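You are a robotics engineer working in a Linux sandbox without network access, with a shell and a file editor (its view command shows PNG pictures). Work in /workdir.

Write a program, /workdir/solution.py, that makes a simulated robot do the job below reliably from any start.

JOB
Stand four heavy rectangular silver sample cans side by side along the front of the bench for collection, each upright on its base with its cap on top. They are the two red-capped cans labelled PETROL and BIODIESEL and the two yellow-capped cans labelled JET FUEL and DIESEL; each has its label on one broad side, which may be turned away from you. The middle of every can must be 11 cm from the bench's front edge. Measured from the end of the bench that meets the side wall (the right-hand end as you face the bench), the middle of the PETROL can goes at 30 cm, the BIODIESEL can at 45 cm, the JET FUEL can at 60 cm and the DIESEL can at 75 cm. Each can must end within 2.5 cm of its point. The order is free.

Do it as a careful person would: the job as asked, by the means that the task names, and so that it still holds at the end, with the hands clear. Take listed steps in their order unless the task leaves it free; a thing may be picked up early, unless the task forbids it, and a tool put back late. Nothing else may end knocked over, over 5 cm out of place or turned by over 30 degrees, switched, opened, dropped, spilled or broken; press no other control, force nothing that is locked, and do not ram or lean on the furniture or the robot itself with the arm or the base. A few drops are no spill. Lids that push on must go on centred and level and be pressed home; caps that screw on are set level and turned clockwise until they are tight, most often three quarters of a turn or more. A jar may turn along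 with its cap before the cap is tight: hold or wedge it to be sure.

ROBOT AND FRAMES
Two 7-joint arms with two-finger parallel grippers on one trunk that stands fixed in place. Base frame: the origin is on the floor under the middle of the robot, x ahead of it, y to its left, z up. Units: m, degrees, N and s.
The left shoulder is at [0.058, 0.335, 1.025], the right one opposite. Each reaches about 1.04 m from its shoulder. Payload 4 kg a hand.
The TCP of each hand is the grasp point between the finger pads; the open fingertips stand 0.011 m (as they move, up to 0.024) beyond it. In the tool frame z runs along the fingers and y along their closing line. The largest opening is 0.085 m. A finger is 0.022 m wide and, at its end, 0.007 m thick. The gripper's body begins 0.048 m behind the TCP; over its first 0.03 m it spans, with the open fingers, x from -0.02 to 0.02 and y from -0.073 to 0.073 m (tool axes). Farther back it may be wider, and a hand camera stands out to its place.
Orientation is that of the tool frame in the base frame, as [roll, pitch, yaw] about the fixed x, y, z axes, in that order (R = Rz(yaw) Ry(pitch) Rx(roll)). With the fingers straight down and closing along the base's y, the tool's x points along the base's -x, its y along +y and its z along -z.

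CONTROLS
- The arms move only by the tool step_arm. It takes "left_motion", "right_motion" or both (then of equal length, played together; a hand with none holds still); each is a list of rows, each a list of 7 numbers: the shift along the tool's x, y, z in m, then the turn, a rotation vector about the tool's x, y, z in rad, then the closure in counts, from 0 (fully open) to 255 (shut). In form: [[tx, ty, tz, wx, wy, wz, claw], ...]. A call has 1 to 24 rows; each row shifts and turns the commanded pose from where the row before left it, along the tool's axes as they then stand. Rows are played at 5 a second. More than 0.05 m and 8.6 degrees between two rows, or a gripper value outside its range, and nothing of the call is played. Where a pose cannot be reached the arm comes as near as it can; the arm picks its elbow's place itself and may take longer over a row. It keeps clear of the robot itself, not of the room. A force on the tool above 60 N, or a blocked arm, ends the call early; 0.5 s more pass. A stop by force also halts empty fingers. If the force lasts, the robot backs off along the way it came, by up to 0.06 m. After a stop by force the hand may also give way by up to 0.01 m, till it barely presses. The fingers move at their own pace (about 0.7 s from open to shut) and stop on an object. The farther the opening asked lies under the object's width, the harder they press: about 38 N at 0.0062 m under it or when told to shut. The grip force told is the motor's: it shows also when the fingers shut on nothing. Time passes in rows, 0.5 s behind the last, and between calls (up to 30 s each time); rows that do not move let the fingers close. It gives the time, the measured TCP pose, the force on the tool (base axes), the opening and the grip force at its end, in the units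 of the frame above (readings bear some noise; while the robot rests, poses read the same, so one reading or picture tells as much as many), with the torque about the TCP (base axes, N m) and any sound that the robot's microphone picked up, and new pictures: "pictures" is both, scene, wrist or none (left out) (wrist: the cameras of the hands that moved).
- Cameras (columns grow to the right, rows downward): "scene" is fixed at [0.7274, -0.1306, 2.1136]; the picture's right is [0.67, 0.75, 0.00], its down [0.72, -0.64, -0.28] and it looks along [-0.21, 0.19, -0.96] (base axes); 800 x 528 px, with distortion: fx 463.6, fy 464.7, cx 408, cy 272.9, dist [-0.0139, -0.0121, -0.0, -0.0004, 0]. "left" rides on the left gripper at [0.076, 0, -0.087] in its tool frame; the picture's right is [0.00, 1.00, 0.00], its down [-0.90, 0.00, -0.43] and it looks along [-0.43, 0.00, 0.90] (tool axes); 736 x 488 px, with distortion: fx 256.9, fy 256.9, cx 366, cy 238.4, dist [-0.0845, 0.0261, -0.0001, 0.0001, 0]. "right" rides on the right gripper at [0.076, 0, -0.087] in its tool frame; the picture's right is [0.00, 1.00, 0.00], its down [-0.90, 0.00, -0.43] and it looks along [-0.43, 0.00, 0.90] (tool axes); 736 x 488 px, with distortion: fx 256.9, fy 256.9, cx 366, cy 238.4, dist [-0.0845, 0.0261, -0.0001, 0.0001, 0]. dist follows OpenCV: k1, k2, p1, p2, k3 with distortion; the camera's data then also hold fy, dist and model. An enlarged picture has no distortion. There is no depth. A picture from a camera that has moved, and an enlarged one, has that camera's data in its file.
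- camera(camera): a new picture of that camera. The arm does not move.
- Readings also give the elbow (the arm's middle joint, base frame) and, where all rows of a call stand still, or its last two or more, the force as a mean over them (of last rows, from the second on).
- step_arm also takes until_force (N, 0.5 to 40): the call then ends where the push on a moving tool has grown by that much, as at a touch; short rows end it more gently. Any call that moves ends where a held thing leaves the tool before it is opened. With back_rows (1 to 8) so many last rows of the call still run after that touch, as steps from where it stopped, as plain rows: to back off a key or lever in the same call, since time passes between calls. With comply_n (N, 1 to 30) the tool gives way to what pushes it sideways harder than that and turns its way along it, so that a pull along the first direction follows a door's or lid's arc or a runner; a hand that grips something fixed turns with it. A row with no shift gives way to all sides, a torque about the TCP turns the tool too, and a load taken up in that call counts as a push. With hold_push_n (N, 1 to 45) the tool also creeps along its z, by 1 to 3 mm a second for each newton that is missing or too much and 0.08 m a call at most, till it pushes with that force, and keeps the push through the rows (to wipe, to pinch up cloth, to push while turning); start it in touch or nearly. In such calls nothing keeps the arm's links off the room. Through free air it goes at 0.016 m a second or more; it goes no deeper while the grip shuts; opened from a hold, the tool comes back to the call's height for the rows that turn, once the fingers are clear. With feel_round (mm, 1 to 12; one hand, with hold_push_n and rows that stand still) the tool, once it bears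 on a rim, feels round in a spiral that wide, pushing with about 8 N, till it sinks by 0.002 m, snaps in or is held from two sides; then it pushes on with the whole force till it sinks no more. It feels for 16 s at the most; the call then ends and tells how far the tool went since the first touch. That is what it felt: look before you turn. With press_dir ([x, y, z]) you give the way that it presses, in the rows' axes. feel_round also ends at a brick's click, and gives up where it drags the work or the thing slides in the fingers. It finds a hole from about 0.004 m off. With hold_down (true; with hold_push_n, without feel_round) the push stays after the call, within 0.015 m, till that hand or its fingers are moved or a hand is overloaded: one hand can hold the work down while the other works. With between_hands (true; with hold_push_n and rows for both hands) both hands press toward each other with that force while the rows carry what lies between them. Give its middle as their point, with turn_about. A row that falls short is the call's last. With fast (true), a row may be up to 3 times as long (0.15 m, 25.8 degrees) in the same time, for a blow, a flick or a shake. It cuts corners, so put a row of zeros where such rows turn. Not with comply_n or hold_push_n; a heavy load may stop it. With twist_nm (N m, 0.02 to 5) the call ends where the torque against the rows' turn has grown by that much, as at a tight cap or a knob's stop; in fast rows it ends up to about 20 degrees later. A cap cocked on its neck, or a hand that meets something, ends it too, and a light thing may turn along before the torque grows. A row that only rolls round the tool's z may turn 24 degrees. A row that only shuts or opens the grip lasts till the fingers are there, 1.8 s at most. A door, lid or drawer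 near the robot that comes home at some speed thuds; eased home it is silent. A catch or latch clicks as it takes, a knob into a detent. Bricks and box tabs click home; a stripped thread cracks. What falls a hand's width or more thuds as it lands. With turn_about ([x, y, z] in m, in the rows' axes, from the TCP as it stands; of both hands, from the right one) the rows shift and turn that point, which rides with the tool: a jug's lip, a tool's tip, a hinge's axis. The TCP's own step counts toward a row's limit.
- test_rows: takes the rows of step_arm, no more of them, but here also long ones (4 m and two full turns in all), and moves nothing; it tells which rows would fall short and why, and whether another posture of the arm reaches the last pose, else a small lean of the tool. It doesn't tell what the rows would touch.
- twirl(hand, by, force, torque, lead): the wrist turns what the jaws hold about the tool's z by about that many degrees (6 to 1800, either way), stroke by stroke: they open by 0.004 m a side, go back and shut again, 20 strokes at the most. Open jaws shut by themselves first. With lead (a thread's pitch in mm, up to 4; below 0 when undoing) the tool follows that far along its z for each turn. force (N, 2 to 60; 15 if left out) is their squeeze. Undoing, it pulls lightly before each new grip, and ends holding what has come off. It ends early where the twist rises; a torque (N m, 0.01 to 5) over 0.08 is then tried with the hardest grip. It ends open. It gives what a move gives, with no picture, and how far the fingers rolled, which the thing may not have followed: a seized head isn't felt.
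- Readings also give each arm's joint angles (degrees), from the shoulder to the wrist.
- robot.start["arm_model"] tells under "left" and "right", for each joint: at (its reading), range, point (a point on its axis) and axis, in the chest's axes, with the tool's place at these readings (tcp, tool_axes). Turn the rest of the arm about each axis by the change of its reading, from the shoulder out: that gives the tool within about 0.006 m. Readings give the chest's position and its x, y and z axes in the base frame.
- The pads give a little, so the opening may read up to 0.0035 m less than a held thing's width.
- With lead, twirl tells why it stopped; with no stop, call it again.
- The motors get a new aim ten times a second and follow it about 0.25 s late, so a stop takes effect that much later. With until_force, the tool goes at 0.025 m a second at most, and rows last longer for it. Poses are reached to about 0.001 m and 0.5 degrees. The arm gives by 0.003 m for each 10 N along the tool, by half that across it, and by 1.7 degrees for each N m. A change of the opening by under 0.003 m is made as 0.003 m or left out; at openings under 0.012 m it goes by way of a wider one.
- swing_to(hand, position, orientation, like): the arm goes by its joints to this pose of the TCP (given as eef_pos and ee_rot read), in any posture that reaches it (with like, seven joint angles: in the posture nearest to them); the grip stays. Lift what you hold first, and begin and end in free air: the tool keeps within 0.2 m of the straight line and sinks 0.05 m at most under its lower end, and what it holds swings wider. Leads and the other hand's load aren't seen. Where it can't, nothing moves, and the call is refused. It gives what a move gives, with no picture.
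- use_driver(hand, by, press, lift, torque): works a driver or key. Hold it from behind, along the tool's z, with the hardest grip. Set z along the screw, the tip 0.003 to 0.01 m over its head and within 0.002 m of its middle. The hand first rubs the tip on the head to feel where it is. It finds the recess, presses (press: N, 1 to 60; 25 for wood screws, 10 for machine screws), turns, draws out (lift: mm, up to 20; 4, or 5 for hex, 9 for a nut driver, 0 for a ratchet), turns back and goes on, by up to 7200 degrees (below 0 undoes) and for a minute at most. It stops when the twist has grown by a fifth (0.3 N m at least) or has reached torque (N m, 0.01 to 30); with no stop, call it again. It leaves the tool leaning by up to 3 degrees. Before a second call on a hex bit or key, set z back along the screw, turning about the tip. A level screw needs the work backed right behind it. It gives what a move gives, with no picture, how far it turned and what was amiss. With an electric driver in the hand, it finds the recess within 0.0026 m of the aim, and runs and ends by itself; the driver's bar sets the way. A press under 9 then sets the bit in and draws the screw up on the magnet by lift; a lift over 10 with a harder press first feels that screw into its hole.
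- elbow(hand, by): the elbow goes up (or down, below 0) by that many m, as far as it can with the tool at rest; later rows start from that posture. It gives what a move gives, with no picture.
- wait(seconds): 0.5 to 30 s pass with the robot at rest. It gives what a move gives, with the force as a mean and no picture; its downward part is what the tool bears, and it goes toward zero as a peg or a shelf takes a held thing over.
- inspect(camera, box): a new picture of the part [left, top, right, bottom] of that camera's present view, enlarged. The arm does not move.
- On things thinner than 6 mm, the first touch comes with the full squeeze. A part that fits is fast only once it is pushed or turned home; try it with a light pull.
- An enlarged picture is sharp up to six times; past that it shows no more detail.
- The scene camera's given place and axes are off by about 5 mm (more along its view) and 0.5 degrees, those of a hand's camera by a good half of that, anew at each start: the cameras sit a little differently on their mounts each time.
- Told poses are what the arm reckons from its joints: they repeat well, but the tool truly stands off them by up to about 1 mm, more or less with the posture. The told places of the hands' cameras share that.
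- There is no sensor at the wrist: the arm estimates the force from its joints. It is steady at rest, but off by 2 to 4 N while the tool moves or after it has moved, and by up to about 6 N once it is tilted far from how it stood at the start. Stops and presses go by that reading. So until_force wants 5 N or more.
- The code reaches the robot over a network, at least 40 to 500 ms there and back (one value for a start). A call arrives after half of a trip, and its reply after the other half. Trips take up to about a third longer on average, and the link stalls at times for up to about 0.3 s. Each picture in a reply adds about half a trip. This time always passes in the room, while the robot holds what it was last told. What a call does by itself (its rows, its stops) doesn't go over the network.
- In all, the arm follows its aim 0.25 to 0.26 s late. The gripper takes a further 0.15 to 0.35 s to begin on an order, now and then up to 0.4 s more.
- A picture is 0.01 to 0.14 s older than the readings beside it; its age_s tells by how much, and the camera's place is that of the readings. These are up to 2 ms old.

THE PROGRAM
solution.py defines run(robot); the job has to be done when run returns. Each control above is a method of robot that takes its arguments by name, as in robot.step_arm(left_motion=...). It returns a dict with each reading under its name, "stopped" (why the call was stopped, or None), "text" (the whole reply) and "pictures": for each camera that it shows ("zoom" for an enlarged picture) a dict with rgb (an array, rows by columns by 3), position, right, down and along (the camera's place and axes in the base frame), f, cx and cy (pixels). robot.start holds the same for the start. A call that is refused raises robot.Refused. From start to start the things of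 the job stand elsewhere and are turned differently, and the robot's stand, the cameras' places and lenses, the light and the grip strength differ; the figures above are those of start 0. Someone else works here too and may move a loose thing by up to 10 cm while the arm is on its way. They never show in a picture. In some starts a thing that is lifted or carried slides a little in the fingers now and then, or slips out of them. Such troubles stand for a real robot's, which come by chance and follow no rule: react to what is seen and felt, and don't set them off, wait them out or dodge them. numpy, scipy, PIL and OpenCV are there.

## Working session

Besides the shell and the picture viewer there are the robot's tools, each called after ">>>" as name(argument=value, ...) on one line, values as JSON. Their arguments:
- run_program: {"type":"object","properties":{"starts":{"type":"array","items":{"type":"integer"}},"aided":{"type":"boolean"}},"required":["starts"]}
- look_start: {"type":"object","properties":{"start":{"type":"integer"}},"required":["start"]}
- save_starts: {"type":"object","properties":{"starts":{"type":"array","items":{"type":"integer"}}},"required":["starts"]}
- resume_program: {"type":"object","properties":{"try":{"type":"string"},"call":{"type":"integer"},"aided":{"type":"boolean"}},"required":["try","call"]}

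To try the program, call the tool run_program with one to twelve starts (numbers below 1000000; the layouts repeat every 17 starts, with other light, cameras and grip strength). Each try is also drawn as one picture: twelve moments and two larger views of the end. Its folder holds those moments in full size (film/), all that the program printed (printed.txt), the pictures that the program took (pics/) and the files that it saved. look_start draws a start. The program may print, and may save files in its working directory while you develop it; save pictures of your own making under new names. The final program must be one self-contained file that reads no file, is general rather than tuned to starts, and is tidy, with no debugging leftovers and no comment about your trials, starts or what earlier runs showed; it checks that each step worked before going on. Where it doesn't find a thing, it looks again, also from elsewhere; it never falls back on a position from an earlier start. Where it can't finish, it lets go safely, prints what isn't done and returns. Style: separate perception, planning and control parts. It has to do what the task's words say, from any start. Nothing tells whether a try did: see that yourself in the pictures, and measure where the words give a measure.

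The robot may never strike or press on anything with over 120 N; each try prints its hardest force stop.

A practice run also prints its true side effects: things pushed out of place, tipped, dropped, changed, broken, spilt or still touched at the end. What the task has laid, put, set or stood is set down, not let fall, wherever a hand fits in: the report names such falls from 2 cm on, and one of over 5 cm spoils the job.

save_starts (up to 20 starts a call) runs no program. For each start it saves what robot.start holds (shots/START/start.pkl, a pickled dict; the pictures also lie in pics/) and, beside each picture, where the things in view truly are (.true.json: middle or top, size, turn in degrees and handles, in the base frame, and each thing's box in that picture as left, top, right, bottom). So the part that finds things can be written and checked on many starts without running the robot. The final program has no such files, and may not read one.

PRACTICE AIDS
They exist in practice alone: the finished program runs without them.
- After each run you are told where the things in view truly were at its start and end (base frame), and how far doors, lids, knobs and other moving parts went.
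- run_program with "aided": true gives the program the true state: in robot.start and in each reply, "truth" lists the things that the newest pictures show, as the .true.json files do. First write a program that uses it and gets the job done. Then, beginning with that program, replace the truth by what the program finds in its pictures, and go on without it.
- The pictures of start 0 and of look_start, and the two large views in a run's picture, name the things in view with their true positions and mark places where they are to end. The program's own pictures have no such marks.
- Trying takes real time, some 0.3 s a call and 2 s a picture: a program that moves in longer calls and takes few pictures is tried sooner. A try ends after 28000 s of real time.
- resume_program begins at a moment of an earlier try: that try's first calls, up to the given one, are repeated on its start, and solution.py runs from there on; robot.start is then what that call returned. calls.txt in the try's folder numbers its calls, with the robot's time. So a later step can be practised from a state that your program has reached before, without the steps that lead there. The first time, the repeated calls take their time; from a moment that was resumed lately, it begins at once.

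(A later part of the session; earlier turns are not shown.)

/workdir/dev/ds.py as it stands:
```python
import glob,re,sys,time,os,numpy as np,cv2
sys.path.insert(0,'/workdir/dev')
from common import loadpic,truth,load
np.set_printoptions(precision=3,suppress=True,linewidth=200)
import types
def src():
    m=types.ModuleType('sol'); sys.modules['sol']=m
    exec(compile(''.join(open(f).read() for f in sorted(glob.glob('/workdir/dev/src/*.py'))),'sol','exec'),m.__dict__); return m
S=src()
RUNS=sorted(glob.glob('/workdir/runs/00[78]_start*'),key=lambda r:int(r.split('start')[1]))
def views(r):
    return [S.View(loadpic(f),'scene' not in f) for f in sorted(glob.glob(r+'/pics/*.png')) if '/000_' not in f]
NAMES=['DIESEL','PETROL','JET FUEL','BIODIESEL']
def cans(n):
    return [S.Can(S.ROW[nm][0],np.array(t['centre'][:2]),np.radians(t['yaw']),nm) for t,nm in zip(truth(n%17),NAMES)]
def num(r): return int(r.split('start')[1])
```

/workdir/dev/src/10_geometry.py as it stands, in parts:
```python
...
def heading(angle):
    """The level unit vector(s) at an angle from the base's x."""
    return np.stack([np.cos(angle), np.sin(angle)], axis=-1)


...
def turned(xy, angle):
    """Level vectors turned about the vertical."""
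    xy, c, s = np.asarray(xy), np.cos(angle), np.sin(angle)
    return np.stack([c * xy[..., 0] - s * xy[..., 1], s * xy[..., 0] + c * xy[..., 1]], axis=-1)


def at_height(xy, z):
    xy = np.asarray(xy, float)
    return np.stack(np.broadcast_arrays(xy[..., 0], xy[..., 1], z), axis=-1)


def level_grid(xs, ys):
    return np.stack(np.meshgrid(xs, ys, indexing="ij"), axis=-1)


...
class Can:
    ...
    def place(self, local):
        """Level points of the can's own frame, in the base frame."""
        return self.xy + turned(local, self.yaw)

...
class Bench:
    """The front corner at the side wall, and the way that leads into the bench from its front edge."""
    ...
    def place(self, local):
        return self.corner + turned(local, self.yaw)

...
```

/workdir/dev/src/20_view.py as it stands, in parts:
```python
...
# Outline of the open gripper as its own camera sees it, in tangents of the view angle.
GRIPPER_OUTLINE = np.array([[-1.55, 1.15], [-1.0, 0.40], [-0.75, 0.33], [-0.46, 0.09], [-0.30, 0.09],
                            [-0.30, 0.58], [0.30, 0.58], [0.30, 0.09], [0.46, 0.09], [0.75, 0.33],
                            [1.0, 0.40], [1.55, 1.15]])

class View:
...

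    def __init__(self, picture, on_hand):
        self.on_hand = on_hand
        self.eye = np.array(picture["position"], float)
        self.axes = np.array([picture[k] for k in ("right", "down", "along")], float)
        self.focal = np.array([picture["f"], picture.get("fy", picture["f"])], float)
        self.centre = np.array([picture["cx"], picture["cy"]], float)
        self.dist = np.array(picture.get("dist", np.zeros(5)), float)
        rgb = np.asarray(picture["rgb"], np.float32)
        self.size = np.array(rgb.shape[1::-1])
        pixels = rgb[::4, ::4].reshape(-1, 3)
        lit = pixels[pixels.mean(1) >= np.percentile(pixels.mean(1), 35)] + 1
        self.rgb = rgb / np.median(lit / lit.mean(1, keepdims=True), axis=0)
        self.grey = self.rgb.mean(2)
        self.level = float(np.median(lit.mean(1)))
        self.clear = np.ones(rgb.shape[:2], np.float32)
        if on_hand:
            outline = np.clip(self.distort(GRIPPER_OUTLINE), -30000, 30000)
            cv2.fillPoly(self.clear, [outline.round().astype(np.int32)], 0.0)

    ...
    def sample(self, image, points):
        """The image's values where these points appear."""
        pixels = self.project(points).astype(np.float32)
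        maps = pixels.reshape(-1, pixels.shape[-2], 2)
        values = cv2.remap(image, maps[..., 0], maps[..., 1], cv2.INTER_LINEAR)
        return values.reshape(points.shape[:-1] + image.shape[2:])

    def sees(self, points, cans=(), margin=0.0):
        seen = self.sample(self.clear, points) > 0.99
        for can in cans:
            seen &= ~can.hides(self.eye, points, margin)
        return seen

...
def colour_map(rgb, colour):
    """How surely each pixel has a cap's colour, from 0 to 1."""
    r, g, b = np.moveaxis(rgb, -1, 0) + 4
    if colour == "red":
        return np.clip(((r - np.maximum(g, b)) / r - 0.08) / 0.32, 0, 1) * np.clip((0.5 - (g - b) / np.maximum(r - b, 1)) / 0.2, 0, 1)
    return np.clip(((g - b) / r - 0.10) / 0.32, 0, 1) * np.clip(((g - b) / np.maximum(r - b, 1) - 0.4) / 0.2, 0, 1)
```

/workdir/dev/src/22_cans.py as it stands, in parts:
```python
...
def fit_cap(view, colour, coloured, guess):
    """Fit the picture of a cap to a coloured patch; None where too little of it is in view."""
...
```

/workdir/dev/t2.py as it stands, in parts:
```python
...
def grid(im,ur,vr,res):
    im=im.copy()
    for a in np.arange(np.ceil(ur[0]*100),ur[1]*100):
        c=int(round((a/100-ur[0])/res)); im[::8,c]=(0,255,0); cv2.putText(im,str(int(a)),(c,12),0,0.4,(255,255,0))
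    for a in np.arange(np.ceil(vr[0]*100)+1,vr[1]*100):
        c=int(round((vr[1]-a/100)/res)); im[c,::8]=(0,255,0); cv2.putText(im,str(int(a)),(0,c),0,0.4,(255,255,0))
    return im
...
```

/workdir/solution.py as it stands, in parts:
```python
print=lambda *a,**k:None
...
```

View /workdir/dev/o.png

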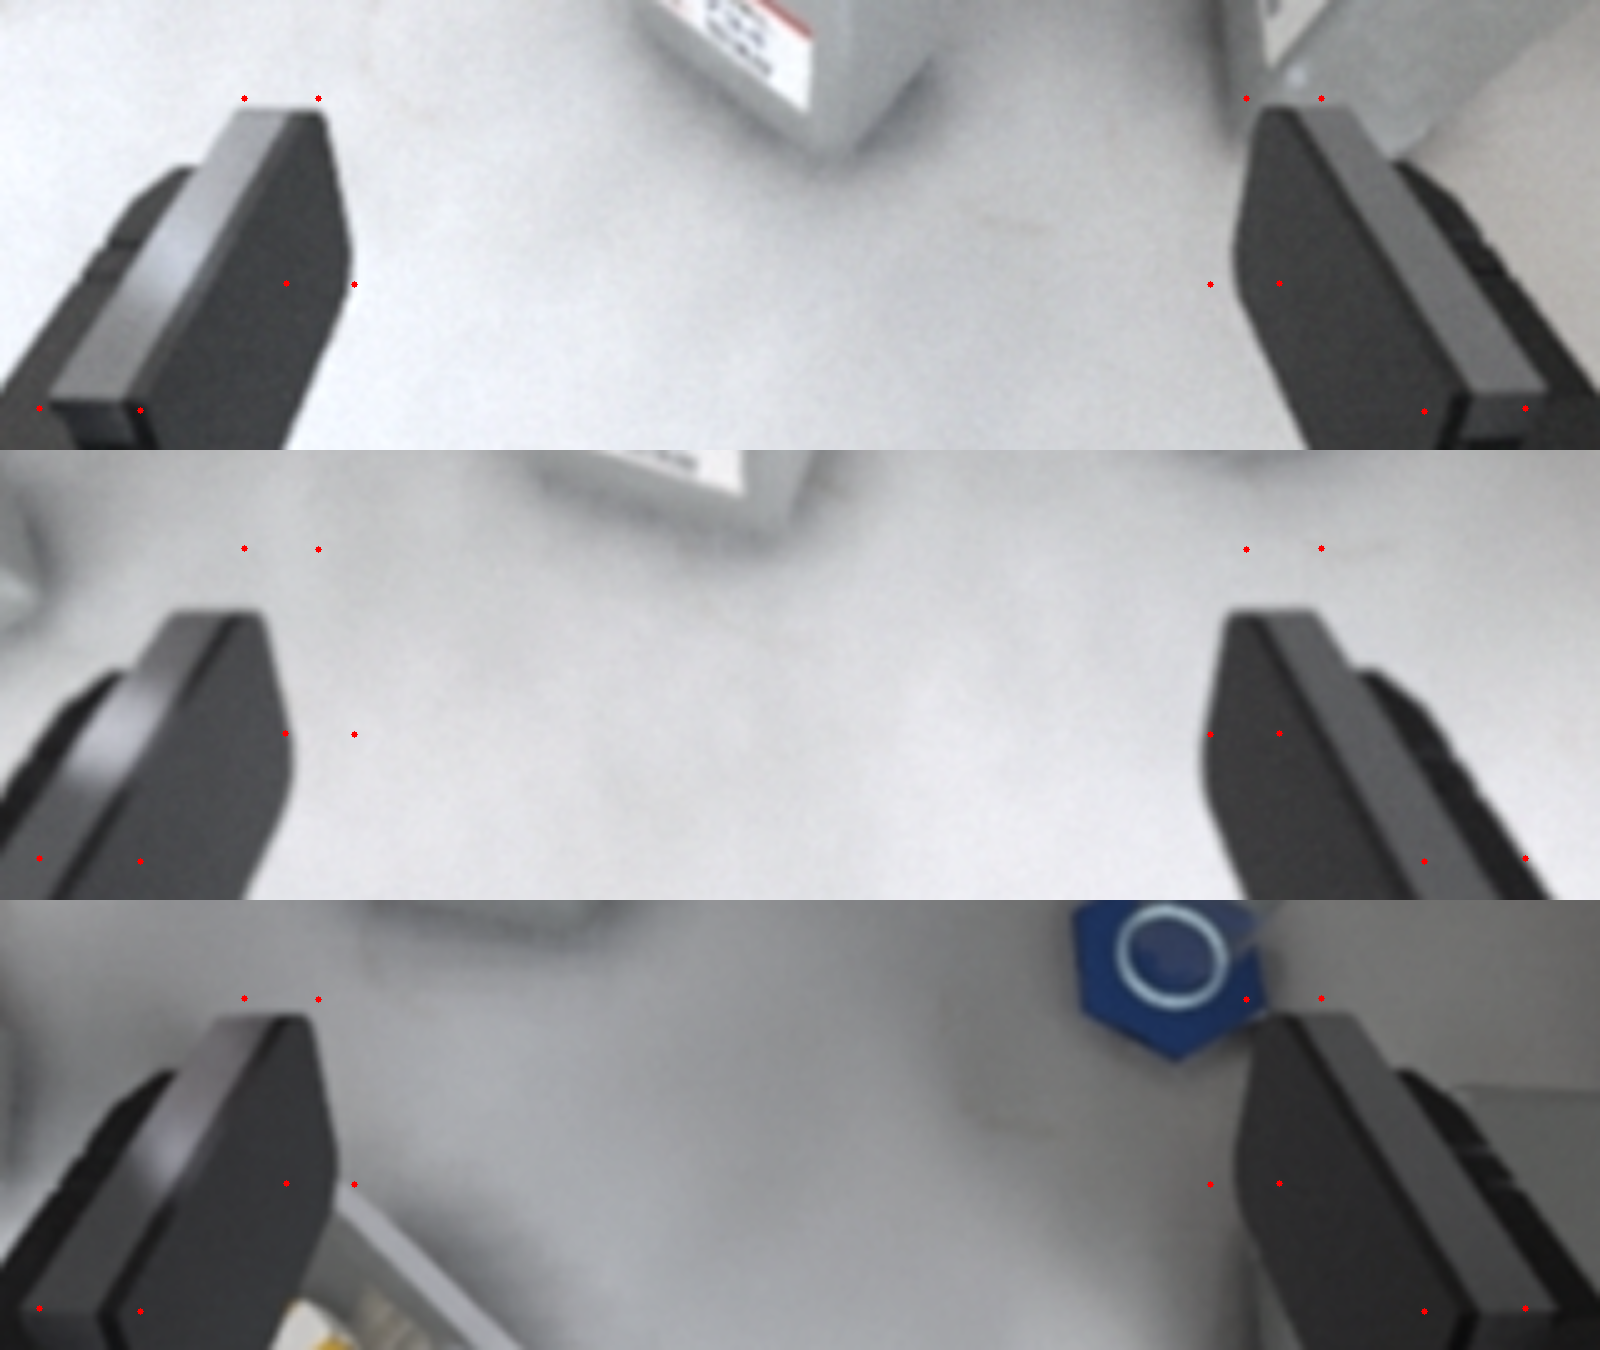

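```bash
cd /workdir/dev; python3 - <<'EOF'
s=open('src/20_view.py').read()
s=s.replace('''    def __init__(self, picture, on_hand):
        self.on_hand = on_hand
        self.eye = np.array(picture["position"], float)
        self.axes = np.array([picture[k] for k in ("right", "down", "along")], float)
''','''    def __init__(self, picture, on_hand, shift=(0.0, 0.0, 0.0)):
        self.on_hand = on_hand
        self.axes = np.array([picture[k] for k in ("right", "down", "along")], float)
        self.eye = np.array(picture["position"], float) + shift @ self.axes
''')
s=s.replace('''GRIPPER_OUTLINE = np.array([[-1.55, 1.15], [-1.0, 0.40], [-0.75, 0.33], [-0.46, 0.09], [-0.30, 0.09],
                            [-0.30, 0.58], [0.30, 0.58], [0.30, 0.09], [0.46, 0.09], [0.75, 0.33],
                            [1.0, 0.40], [1.55, 1.15]])''','''GRIPPER_OUTLINE = np.array([[-1.8, 1.3], [-1.8, 1.0], [-1.0, 0.38], [-0.78, 0.33], [-0.48, 0.08], [-0.28, 0.08],
                            [-0.28, 0.56], [0.28, 0.56], [0.28, 0.08], [0.48, 0.08], [0.78, 0.33],
                            [1.0, 0.38], [1.8, 1.0], [1.8, 1.3]])
# Outline of an open fingertip, in the tool's frame.
FINGERTIP = np.array([[0.011, 0.0496, 0.0], [0.011, 0.0496, 0.011], [0.011, 0.0426, 0.011],
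                      [-0.011, 0.0426, 0.011], [-0.011, 0.0426, -0.012]])''')
s+='''

def mount_shift(views, position, rotation):
    """How far a hand's camera truly sits from its told place, in its own axes.

    The open fingertips show it. The tool's pose is that of the first view.
    """
    view = views[0]
    shade = np.mean([np.log(v.grey + 10) for v in views], axis=0).astype(np.float32)
    along = np.linspace(0.15, 0.85, 6)[:, None]
    edges, outward = [], []
    for side in (1, -1):
        corners = position + FINGERTIP * [1, side, 1] @ rotation.T
        for a, b in zip(corners, corners[1:]):
            normal = np.cross(b - a, a - view.eye)
            normal *= np.sign(normal @ (a - corners.mean(0))) / np.linalg.norm(normal)
            edges.append(a + along * (b - a))
            outward.append(np.tile(normal, (len(along), 1)))
    edges, outward = np.vstack(edges), np.vstack(outward)
    shift = np.zeros(3)
    for step, count in ((0.001, 11), (0.00025, 5)):
        steps = np.arange(-count, count + 1) * step
        shifts = shift + np.array(list(itertools.product(steps, repeat=3)))
        points, width = edges - (shifts @ view.axes)[:, None], max(step, 0.0006) * outward
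        contrast = view.sample(shade, points + width) - view.sample(shade, points - width)
        shift = shifts[np.clip(contrast, -0.7, 0.7).mean(1).argmax()]
    return shift
'''
open('src/20_view.py','w').write(s)
EOF
cat > src/21_bench.py <<'EOF'


def line_strength(views, offsets, spots, place, response):
    """For each offset, how clearly all pictures show a line through place(offset, spots)."""
    total, weight = np.zeros(len(offsets)), np.full(len(offsets), 1e-9)
    for view in views:
        points = at_height(place(level_grid(offsets, spots)), BENCH_Z)
        seen = ndimage.minimum_filter1d(view.sees(points), 15, axis=0)
        answer = np.clip(response(np.log(view.sample(view.grey, points) + 10)), -0.05, 0.15)
        trust = 1.0 if view.on_hand else 0.3
        total += trust * (answer * seen).sum(1)
        weight += trust * seen.sum(1)
    return total / (weight + 0.5 * len(spots))


def peak_of(offsets, strength):
    """The middle of the highest peak, and its height."""
    top = strength.argmax()
    peaks, _ = ndimage.label(strength >= 0.6 * strength[top])
    return np.average(offsets, weights=(peaks == peaks[top]) * np.maximum(strength, 1e-9)), strength[top]


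def find_bench(views):
    """The bench from its front edge, seen from above, and from the dark seam at the side wall."""
    def step_up(shade):
        return ndimage.gaussian_filter1d(shade, 1.5, axis=0, order=1) * 4

    def seam(shade):
        return ndimage.gaussian_filter1d(shade, 8, axis=0) - ndimage.gaussian_filter1d(shade, 2, axis=0)

    above = [v for v in views if v.eye[0] > 0.48 or not v.on_hand]
    xs, ys = np.arange(0.33, 0.65, 0.001), np.arange(-0.40, 0.60, 0.01)
    edges = [(*peak_of(xs, line_strength(above, xs, ys, lambda grid: turned(grid, yaw), step_up)), yaw)
             for yaw in np.radians(np.arange(-6, 6.1, 0.25))]
    front, front_strength, yaw = max(edges, key=lambda edge: edge[1])
    ends, depths = np.arange(-0.90, -0.36, 0.001), front + np.arange(0.03, 0.35, 0.005)
    near = [v for v in views if v.eye[1] < -0.15 or not v.on_hand]
    end, end_strength = peak_of(ends, line_strength(near, ends, depths, lambda grid: turned(grid[..., ::-1], yaw), seam))
    if front_strength < 0.03 or end_strength < 0.015:
        return None
    return Bench(turned([front, end], yaw), yaw)
EOF
cat >> ds.py <<'EOF'
def toolframe(v):
    y=v.axes[0]; a=np.radians(25.5); z=np.cos(a)*v.axes[2]-np.sin(a)*v.axes[1]; x=np.cross(y,z); R=np.c_[x,y,z]
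    return v.eye-R@[0.076,0,-0.087],R
def cviews(r):
    vs=views(r); sh=[]
    for g in (vs[1:4],vs[4:7]):
        s=S.mount_shift(g,*toolframe(g[0])); sh.append(s)
        for v in g: v.eye=v.eye+s@v.axes
    return vs,sh
EOF
cat > t7.py <<'EOF'
from ds import *
E=[];SH=[];t0=time.time()
for r in RUNS:
    vs,sh=cviews(r); SH+=sh; cs=cans(num(r))
    for k,v in enumerate(vs[1:]):
        for c in cs:
          if v.sees(S.at_height(c.cap+0.03*S.heading(np.arange(6.)),S.CAP_TOP)).all():
            s=S.fit_cap(v,c.colour,S.colour_map(v.rgb,c.colour)*v.clear,c.cap)
            if s: E.append([k,*(s.xy-c.cap)*1000,s.doubt*1000,np.linalg.norm((c.cap-v.eye[:2])/(v.eye[2]-S.CAP_TOP))])
    b=S.find_bench(vs); print(num(r),num(r)%17,b and (b.corner,np.degrees(b.yaw).round(2)))
E=np.array(E);SH=np.array(SH)*1000; print(SH.mean(0),SH.std(0),abs(SH).max(0),time.time()-t0)
for k in range(6): e=E[E[:,0]==k]; print(k,len(e),'mean',e[:,1:].mean(0),'std',e[:,1:3].std(0),'max',abs(e[:,1:3]).max(0))
EOF
python3 t7.py
```

```text
0 0 (array([ 0.455, -0.495]), np.float64(0.25))
1 1 (array([ 0.504, -0.544]), np.float64(0.25))
2 2 (array([ 0.452, -0.595]), np.float64(-0.25))
3 3 (array([ 0.455, -0.595]), np.float64(0.25))
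4 4 (array([ 0.454, -0.592]), np.float64(0.5))
5 5 (array([ 0.453, -0.495]), np.float64(0.0))
6 6 (array([ 0.453, -0.595]), np.float64(0.0))
7 7 (array([ 0.454, -0.596]), np.float64(0.0))
8 8 (array([ 0.453, -0.497]), np.float64(0.0))
9 9 (array([ 0.45 , -0.594]), np.float64(-0.25))
10 10 (array([ 0.453, -0.592]), np.float64(0.0))
11 11 (array([ 0.506, -0.598]), np.float64(0.25))
12 12 (array([ 0.451, -0.593]), np.float64(0.0))
13 13 (array([ 0.454, -0.495]), np.float64(0.0))
14 14 (array([ 0.5  , -0.596]), np.float64(-0.25))
15 15 (array([ 0.453, -0.646]), np.float64(0.0))
16 16 (array([ 0.451, -0.592]), np.float64(-0.25))
21 4 (array([ 0.455, -0.597]), np.float64(0.0))
25 8 (array([ 0.45 , -0.493]), np.float64(-0.25))
26 9 (array([ 0.451, -0.595]), np.float64(-0.25))
32 15 (array([ 0.453, -0.643]), np.float64(0.0))
40 6 (array([ 0.453, -0.594]), np.float64(-0.25))
[-0.114 -1.307  1.886] [1.536 2.186 3.149] [ 3.75  6.   11.5 ] 57.813663959503174
0 49 mean [ 1.672 -0.366  6.377  0.903] std [1.594 1.175] max [5.748 2.867]
1 76 mean [2.571 0.463 7.438 1.024] std [2.    1.241] max [8.316 4.388]
2 61 mean [2.601 0.349 9.241 1.303] std [2.261 1.535] max [9.546 4.865]
3 50 mean [1.965 0.217 6.575 0.93 ] std [1.025 1.261] max [4.258 3.026]
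4 73 mean [ 3.448 -0.204  7.44   1.044] std [1.72  1.304] max [8.361 3.043]
5 43 mean [ 2.981 -0.853 11.918  1.623] std [1.479 2.516] max [5.698 6.986]
```

```bash
cd /workdir; ls; ls dev dev/src runs; for f in dev/src/*.py; do echo "#### $f"; cat $f; done
```

```text
dev
pics
runs
shots
solution.py
start0
dev:
common.py
ds.py
e1.py
e2.py
e3.py
e4.py
explib.py
kin.py
m0.png
m1.png
m2.png
m3.png
m4.png
mont.py
o.png
src
t1.py
t2.py
t3.py
t4.py
t5.py
t6.py
t7.py

dev/src:
00_head.py
10_geometry.py
20_view.py
21_bench.py
22_cans.py

runs:
002_start8
003_start0
004_start0
005_start0
006_start11
006_start28
007_start0
007_start1
007_start10
007_start11
007_start2
007_start3
007_start4
007_start5
007_start6
007_start7
007_start8
007_start9
008_start12
008_start13
008_start14
008_start15
008_start16
008_start21
008_start25
008_start26
008_start32
008_start40
#### dev/src/00_head.py
"""Stand four labelled sample cans in a row along the front of the bench.

Perception finds the bench, the cans, their labels and the other things in the
pictures. Planning picks a can, a hand, a grip and a way that leads round
everything else just above the bench top. Control plays that way and checks
each step. The job repeats look - plan - move until a last look shows every can
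on its point.

Units: m, N and radians, in the robot's base frame.
"""
import itertools
import math
from dataclasses import dataclass, field, replace

import cv2
import numpy as np
from PIL import Image, ImageDraw, ImageFont
from scipy import ndimage, optimize, sparse
from scipy.sparse import csgraph
from scipy.spatial.transform import Rotation

# The job: each label's cap colour and its distance from the bench's wall end.
ROW = {"PETROL": ("red", 0.30), "BIODIESEL": ("red", 0.45),
       "JET FUEL": ("yellow", 0.60), "DIESEL": ("yellow", 0.75)}
ROW_DEPTH = 0.11
TOLERANCE = 0.025

# Sizes of the bench and of a can. A can's own x runs along its length, towards the cap.
BENCH_Z = 1.0
HALF_LENGTH, HALF_WIDTH = 0.055, 0.035
BODY_TOP, CAP_TOP = BENCH_Z + 0.162, BENCH_Z + 0.185
CAP_OFFSET, CAP_RADIUS, CAP_COLOURED = 0.025, 0.017, 0.0135
SEAL_HALF_WIDTH = 0.005
LABEL_HALF_WIDTH, LABEL_FOOT, LABEL_TOP = 0.044, BENCH_Z + 0.045, BENCH_Z + 0.116

UP = np.array([0.0, 0.0, 1.0])
#### dev/src/10_geometry.py


# ---------------------------------------------------------------------------
# Geometry and what is known of the bench
# ---------------------------------------------------------------------------

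def heading(angle):
    """The level unit vector(s) at an angle from the base's x."""
    return np.stack([np.cos(angle), np.sin(angle)], axis=-1)


def wrap(angle, period=2 * math.pi):
    return (angle + period / 2) % period - period / 2


def turned(xy, angle):
    """Level vectors turned about the vertical."""
    xy, c, s = np.asarray(xy), np.cos(angle), np.sin(angle)
    return np.stack([c * xy[..., 0] - s * xy[..., 1], s * xy[..., 0] + c * xy[..., 1]], axis=-1)


def at_height(xy, z):
    xy = np.asarray(xy, float)
    return np.stack(np.broadcast_arrays(xy[..., 0], xy[..., 1], z), axis=-1)


def level_grid(xs, ys):
    return np.stack(np.meshgrid(xs, ys, indexing="ij"), axis=-1)


def gap_of(*excesses):
    """Signed distance to a solid, from how far a point lies beyond each of its bounds."""
    outside = np.sqrt(sum(np.maximum(e, 0) ** 2 for e in excesses))
    return outside + np.minimum(np.maximum.reduce(np.broadcast_arrays(*excesses)), 0)


@dataclass(eq=False)
class Can:
    colour: str
    xy: np.ndarray
    yaw: float
    name: str = None

    @property
    def cap(self):
        return self.xy + CAP_OFFSET * heading(self.yaw)

    def place(self, local):
        """Level points of the can's own frame, in the base frame."""
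        return self.xy + turned(local, self.yaw)

    def gap(self, points):
        local = turned(points[..., :2] - self.xy, -self.yaw)
        x, y, z = local[..., 0], local[..., 1], points[..., 2]
        body = gap_of(abs(x) - HALF_LENGTH, abs(y) - HALF_WIDTH, z - BODY_TOP)
        return np.minimum(body, gap_of(np.hypot(x - CAP_OFFSET, y) - CAP_RADIUS, z - CAP_TOP))

    def hides(self, eye, points, margin=0.0):
        """Whether the can stands between an eye and these points."""
        origin = np.append(turned(eye[:2] - self.xy, -self.yaw), eye[2])
        ray = at_height(turned(points[..., :2] - eye[:2], -self.yaw), points[..., 2] - eye[2]) + 1e-9
        hidden = False
        for low, high in (([-HALF_LENGTH, -HALF_WIDTH, BENCH_Z], [HALF_LENGTH, HALF_WIDTH, BODY_TOP]),
                          ([CAP_OFFSET - CAP_RADIUS, -CAP_RADIUS, BODY_TOP],
                           [CAP_OFFSET + CAP_RADIUS, CAP_RADIUS, CAP_TOP])):
            a, b = (np.array(low) - margin - origin) / ray, (np.array(high) + margin - origin) / ray
            enter, leave = np.minimum(a, b).max(-1), np.maximum(a, b).min(-1)
            hidden = hidden | ((enter < leave) & (enter < 1) & (leave > 0))
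        return hidden


@dataclass(eq=False)
class Thing:
    """Anything else that stands on the bench, as an upright cylinder round it."""
    xy: np.ndarray
    radius: float
    top: float
    marks: np.ndarray

    def gap(self, points):
        return gap_of(np.linalg.norm(points[..., :2] - self.xy, axis=-1) - self.radius, points[..., 2] - self.top)


@dataclass
class Bench:
    """The front corner at the side wall, and the way that leads into the bench from its front edge."""
    corner: np.ndarray
    yaw: float

    def local(self, xy):
        """[distance from the front edge, distance from the wall end]."""
        return turned(xy - self.corner, -self.yaw)

    def place(self, local):
        return self.corner + turned(local, self.yaw)

    def goal(self, name):
        return self.place([ROW_DEPTH, ROW[name][1]])


@dataclass
class World:
    bench: Bench
    cans: list = field(default_factory=list)
    things: list = field(default_factory=list)

    def miss(self, can):
        """How far a can stands from its point."""
        return math.inf if can.name is None else float(np.linalg.norm(can.xy - self.bench.goal(can.name)))

    def others(self, can=None):
        return [other for other in self.cans + self.things if other is not can]
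#### dev/src/20_view.py


# ---------------------------------------------------------------------------
# Perception
# ---------------------------------------------------------------------------

# Outline of the open gripper as its own camera sees it, in tangents of the view angle.
GRIPPER_OUTLINE = np.array([[-1.8, 1.3], [-1.8, 1.0], [-1.0, 0.38], [-0.78, 0.33], [-0.48, 0.08], [-0.28, 0.08],
                            [-0.28, 0.56], [0.28, 0.56], [0.28, 0.08], [0.48, 0.08], [0.78, 0.33],
                            [1.0, 0.38], [1.8, 1.0], [1.8, 1.3]])
# Outline of an open fingertip, in the tool's frame.
FINGERTIP = np.array([[0.011, 0.0496, 0.0], [0.011, 0.0496, 0.011], [0.011, 0.0426, 0.011],
                      [-0.011, 0.0426, 0.011], [-0.011, 0.0426, -0.012]])


class View:
    """One picture, its colours balanced, with the camera that took it."""

    def __init__(self, picture, on_hand, shift=(0.0, 0.0, 0.0)):
        self.on_hand = on_hand
        self.axes = np.array([picture[k] for k in ("right", "down", "along")], float)
        self.eye = np.array(picture["position"], float) + shift @ self.axes
        self.focal = np.array([picture["f"], picture.get("fy", picture["f"])], float)
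        self.centre = np.array([picture["cx"], picture["cy"]], float)
        self.dist = np.array(picture.get("dist", np.zeros(5)), float)
        rgb = np.asarray(picture["rgb"], np.float32)
        self.size = np.array(rgb.shape[1::-1])
        pixels = rgb[::4, ::4].reshape(-1, 3)
        lit = pixels[pixels.mean(1) >= np.percentile(pixels.mean(1), 35)] + 1
        self.rgb = rgb / np.median(lit / lit.mean(1, keepdims=True), axis=0)
        self.grey = self.rgb.mean(2)
        self.level = float(np.median(lit.mean(1)))
        self.clear = np.ones(rgb.shape[:2], np.float32)
        if on_hand:
            outline = np.clip(self.distort(GRIPPER_OUTLINE), -30000, 30000)
            cv2.fillPoly(self.clear, [outline.round().astype(np.int32)], 0.0)

    def distort(self, tangents):
        k1, k2, p1, p2, k3 = self.dist
        x, y = tangents[..., 0], tangents[..., 1]
        r2 = x * x + y * y
        radial = 1 + r2 * (k1 + r2 * (k2 + r2 * k3))
        bent = np.stack([x * radial + 2 * p1 * x * y + p2 * (r2 + 2 * x * x),
                         y * radial + 2 * p2 * x * y + p1 * (r2 + 2 * y * y)], axis=-1)
        return bent * self.focal + self.centre

    def project(self, points):
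        """Pixels of base-frame points; far outside the picture for what the lens cannot see."""
        local = (points - self.eye) @ self.axes.T
        tangents = local[..., :2] / np.maximum(local[..., 2:], 1e-4)
        widest = 1.3 * np.linalg.norm((abs(self.centre - self.size / 2) + self.size / 2) / self.focal)
        return np.where(np.linalg.norm(tangents, axis=-1, keepdims=True) < widest, self.distort(tangents), -1e4)

    def sample(self, image, points):
        """The image's values where these points appear."""
        pixels = self.project(points).astype(np.float32)
        maps = pixels.reshape(-1, pixels.shape[-2], 2)
        values = cv2.remap(image, maps[..., 0], maps[..., 1], cv2.INTER_LINEAR)
        return values.reshape(points.shape[:-1] + image.shape[2:])

    def sees(self, points, cans=(), margin=0.0):
        seen = self.sample(self.clear, points) > 0.99
        for can in cans:
            seen &= ~can.hides(self.eye, points, margin)
        return seen

    def doubt(self, point):
        """The level error to expect in a place that is taken from this picture."""
        offset = point - self.eye
        distance = np.linalg.norm(offset)
        return (0.002 + 0.007 * distance) * distance / max(-offset[2], 0.05)


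def colour_map(rgb, colour):
    """How surely each pixel has a cap's colour, from 0 to 1."""
    r, g, b = np.moveaxis(rgb, -1, 0) + 4
    if colour == "red":
        return np.clip(((r - np.maximum(g, b)) / r - 0.08) / 0.32, 0, 1) * np.clip((0.5 - (g - b) / np.maximum(r - b, 1)) / 0.2, 0, 1)
    return np.clip(((g - b) / r - 0.10) / 0.32, 0, 1) * np.clip(((g - b) / np.maximum(r - b, 1) - 0.4) / 0.2, 0, 1)


def mount_shift(views, position, rotation):
    """How far a hand's camera truly sits from its told place, in its own axes.

    The open fingertips show it. The tool's pose is that of the first view.
    """
    view = views[0]
    shade = np.mean([np.log(v.grey + 10) for v in views], axis=0).astype(np.float32)
    along = np.linspace(0.15, 0.85, 6)[:, None]
    edges, outward = [], []
    for side in (1, -1):
        corners = position + FINGERTIP * [1, side, 1] @ rotation.T
        for a, b in zip(corners, corners[1:]):
            normal = np.cross(b - a, a - view.eye)
            normal *= np.sign(normal @ (a - corners.mean(0))) / np.linalg.norm(normal)
            edges.append(a + along * (b - a))
            outward.append(np.tile(normal, (len(along), 1)))
    edges, outward = np.vstack(edges), np.vstack(outward)
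    shift = np.zeros(3)
    for step, count in ((0.001, 11), (0.00025, 5)):
        steps = np.arange(-count, count + 1) * step
        shifts = shift + np.array(list(itertools.product(steps, repeat=3)))
        points, width = edges - (shifts @ view.axes)[:, None], max(step, 0.0006) * outward
        contrast = view.sample(shade, points + width) - view.sample(shade, points - width)
        shift = shifts[np.clip(contrast, -0.7, 0.7).mean(1).argmax()]
    return shift
#### dev/src/21_bench.py


def line_strength(views, offsets, spots, place, response):
    """For each offset, how clearly all pictures show a line through place(offset, spots)."""
    total, weight = np.zeros(len(offsets)), np.full(len(offsets), 1e-9)
    for view in views:
        points = at_height(place(level_grid(offsets, spots)), BENCH_Z)
        seen = ndimage.minimum_filter1d(view.sees(points), 15, axis=0)
        answer = np.clip(response(np.log(view.sample(view.grey, points) + 10)), -0.05, 0.15)
        trust = 1.0 if view.on_hand else 0.3
        total += trust * (answer * seen).sum(1)
        weight += trust * seen.sum(1)
    return total / (weight + 0.5 * len(spots))


def peak_of(offsets, strength):
    """The middle of the highest peak, and its height."""
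    top = strength.argmax()
    peaks, _ = ndimage.label(strength >= 0.6 * strength[top])
    return np.average(offsets, weights=(peaks == peaks[top]) * np.maximum(strength, 1e-9)), strength[top]


def find_bench(views):
    """The bench from its front edge, seen from above, and from the dark seam at the side wall."""
    def step_up(shade):
        return ndimage.gaussian_filter1d(shade, 1.5, axis=0, order=1) * 4

    def seam(shade):
        return ndimage.gaussian_filter1d(shade, 8, axis=0) - ndimage.gaussian_filter1d(shade, 2, axis=0)

    above = [v for v in views if v.eye[0] > 0.48 or not v.on_hand]
    xs, ys = np.arange(0.33, 0.65, 0.001), np.arange(-0.40, 0.60, 0.01)
    edges = [(*peak_of(xs, line_strength(above, xs, ys, lambda grid: turned(grid, yaw), step_up)), yaw)
             for yaw in np.radians(np.arange(-6, 6.1, 0.25))]
    front, front_strength, yaw = max(edges, key=lambda edge: edge[1])
    ends, depths = np.arange(-0.90, -0.36, 0.001), front + np.arange(0.03, 0.35, 0.005)
    near = [v for v in views if v.eye[1] < -0.15 or not v.on_hand]
    end, end_strength = peak_of(ends, line_strength(near, ends, depths, lambda grid: turned(grid[..., ::-1], yaw), seam))
    if front_strength < 0.03 or end_strength < 0.015:
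        return None
    return Bench(turned([front, end], yaw), yaw)
#### dev/src/22_cans.py


@dataclass(eq=False)
class Sighting:
    """A cap in one picture. Its seal gives the can's yaw but for half a turn."""
    view: View
    colour: str
    xy: np.ndarray
    yaw: float
    fit: float

    @property
    def doubt(self):
        return self.view.doubt(at_height(self.xy, CAP_TOP))


def cap_picture(grid, eye, xy, yaw, blur):
    """Where a cap shows its colour, on a grid in the plane of its top."""
    offset, ray = grid - xy, (grid - eye[:2]) * CAP_COLOURED / (eye[2] - CAP_TOP)
    reach = np.maximum((ray * ray).sum(-1), 1e-12)
    nearest = -(offset * ray).sum(-1) / reach
    miss = np.linalg.norm(offset + np.clip(nearest, 0, 1)[..., None] * ray, axis=-1)
    chord = np.sqrt(np.maximum(nearest ** 2 - ((offset * offset).sum(-1) - CAP_RADIUS ** 2) / reach, 0))
    hit = offset + np.clip(nearest - chord, 0, 1)[..., None] * ray
    off_seal = abs(hit @ heading(yaw)) - SEAL_HALF_WIDTH
    return (1 + np.tanh((CAP_RADIUS - miss) / blur)) * (1 + np.tanh(off_seal / blur)) / 4


def fit_cap(view, colour, coloured, guess):
    """Fit the picture of a cap to a coloured patch; None where too little of it is in view."""
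    steps = np.arange(-0.042, 0.0421, 0.0015)
    grid = guess + level_grid(steps, steps)
    points = at_height(grid, CAP_TOP)
    seen, observed = view.sees(points), view.sample(coloured, points)
    grid, observed = grid[seen], observed[seen]
    if observed.sum() < 60:
        return None

    def misfit(pose, blur, every=1):
        model = cap_picture(grid[::every], view.eye, guess + pose[:2] * 0.01, pose[2], blur)
        gain = np.clip(model @ observed[::every] / max(model @ model, 1e-9), 0.6, 1.1)
        return gain * model - observed[::every]

    starts = [np.array([0.0, 0.0, yaw]) for yaw in np.arange(0, math.pi, math.pi / 8)]
    start = min(starts, key=lambda pose: (misfit(pose, 0.003, 2) ** 2).sum())
    rough = optimize.least_squares(misfit, start, args=(0.003, 2), max_nfev=12, ftol=1e-3).x
    blur = max(0.001, 1.1 * np.linalg.norm(at_height(guess, CAP_TOP) - view.eye) / view.focal[0])
    pose = optimize.least_squares(misfit, rough, args=(blur,), max_nfev=12, ftol=1e-3).x
    xy = guess + pose[:2] * 0.01
    if view.sees(at_height(xy + CAP_RADIUS * heading(np.arange(0, 6.2, 0.4)), CAP_TOP)).mean() < 0.8:
        return None
    model = cap_picture(grid, view.eye, xy, pose[2], blur)
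    near = np.linalg.norm(grid - xy, axis=-1) < CAP_RADIUS + 0.010
    if model[near].std() < 1e-3 or observed[near].std() < 1e-3:
        return None
    return Sighting(view, colour, xy, pose[2], float(np.corrcoef(model[near], observed[near])[0, 1]))


def find_caps(view, least_fit=0.85):
    """All red and yellow caps in a picture that look as they would on upright cans."""
    step = 0.003
    grid = level_grid(np.arange(0.35, 1.15, step), np.arange(-0.75, 0.85, step))
    points = at_height(grid, CAP_TOP)
    found = []
    for colour in ("red", "yellow"):
        coloured = colour_map(view.rgb, colour) * view.clear
        share = cv2.GaussianBlur(view.sample(coloured, points), (0, 0), 0.6 * CAP_RADIUS / step)
        peaks = np.argwhere((share > 0.25) & (share == ndimage.maximum_filter(share, 9)))
        for i, j in sorted(peaks, key=lambda peak: -share[tuple(peak)])[:12]:
            lean = (grid[i, j] - view.eye[:2]) * CAP_COLOURED / (view.eye[2] - CAP_TOP)
            cap = fit_cap(view, colour, coloured, grid[i, j] + lean / 2)
            if cap and cap.fit > least_fit and all(np.linalg.norm(cap.xy - other.xy) > 0.02 for other in found):
                found.append(cap)
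    return found


def outline_score(view, can):
    """How well the outline of a can's top follows edges in the picture."""
    across = np.arange(-0.008, 0.0081, 0.001)
    shade = np.log(view.grey + 10)
    score = 0.0
    for normal, half, along in (((1, 0), HALF_LENGTH, (-0.027, 0.027)), ((-1, 0), HALF_LENGTH, (-0.027, 0.027)),
                                ((0, 1), HALF_WIDTH, (-0.048, -0.012)), ((0, -1), HALF_WIDTH, (-0.048, -0.012))):
        normal = np.array(normal, float)
        local = (half - 0.002 + across)[:, None, None] * normal + np.linspace(*along, 14)[:, None] * abs(normal[::-1])
        points = at_height(can.place(local), BODY_TOP - 0.002)
        if view.sees(points).all():
            profile = view.sample(shade, points)
            score += min(abs(np.median(profile[3:] - profile[:-3], axis=1)).max(), 0.2)
    return score


def can_from(sightings):
    """The can under a cap that one or more pictures show."""
    weights = np.array([s.doubt for s in sightings]) ** -2
    cap = np.average([s.xy for s in sightings], axis=0, weights=weights)
    yaw = np.angle(weights @ np.exp(2j * np.array([s.yaw for s in sightings]))) / 2

    def support(yaw):
        return sum(outline_score(s.view, Can(s.colour, s.xy - CAP_OFFSET * heading(yaw), yaw)) for s in sightings)

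    yaw = max((yaw, yaw + math.pi), key=support)
    return Can(sightings[0].colour, cap - CAP_OFFSET * heading(yaw), wrap(yaw))


def group_caps(sightings):
    """Sightings of the same cap, best first."""
    groups = []
    for cap in sorted(sightings, key=lambda s: s.doubt):
        for group in groups:
            first = group[0]
            if first.colour == cap.colour and np.linalg.norm(first.xy - cap.xy) < 0.012 + 1.2 * cap.doubt:
                group.append(cap)
                break
        else:
            groups.append([cap])
    return groups
```

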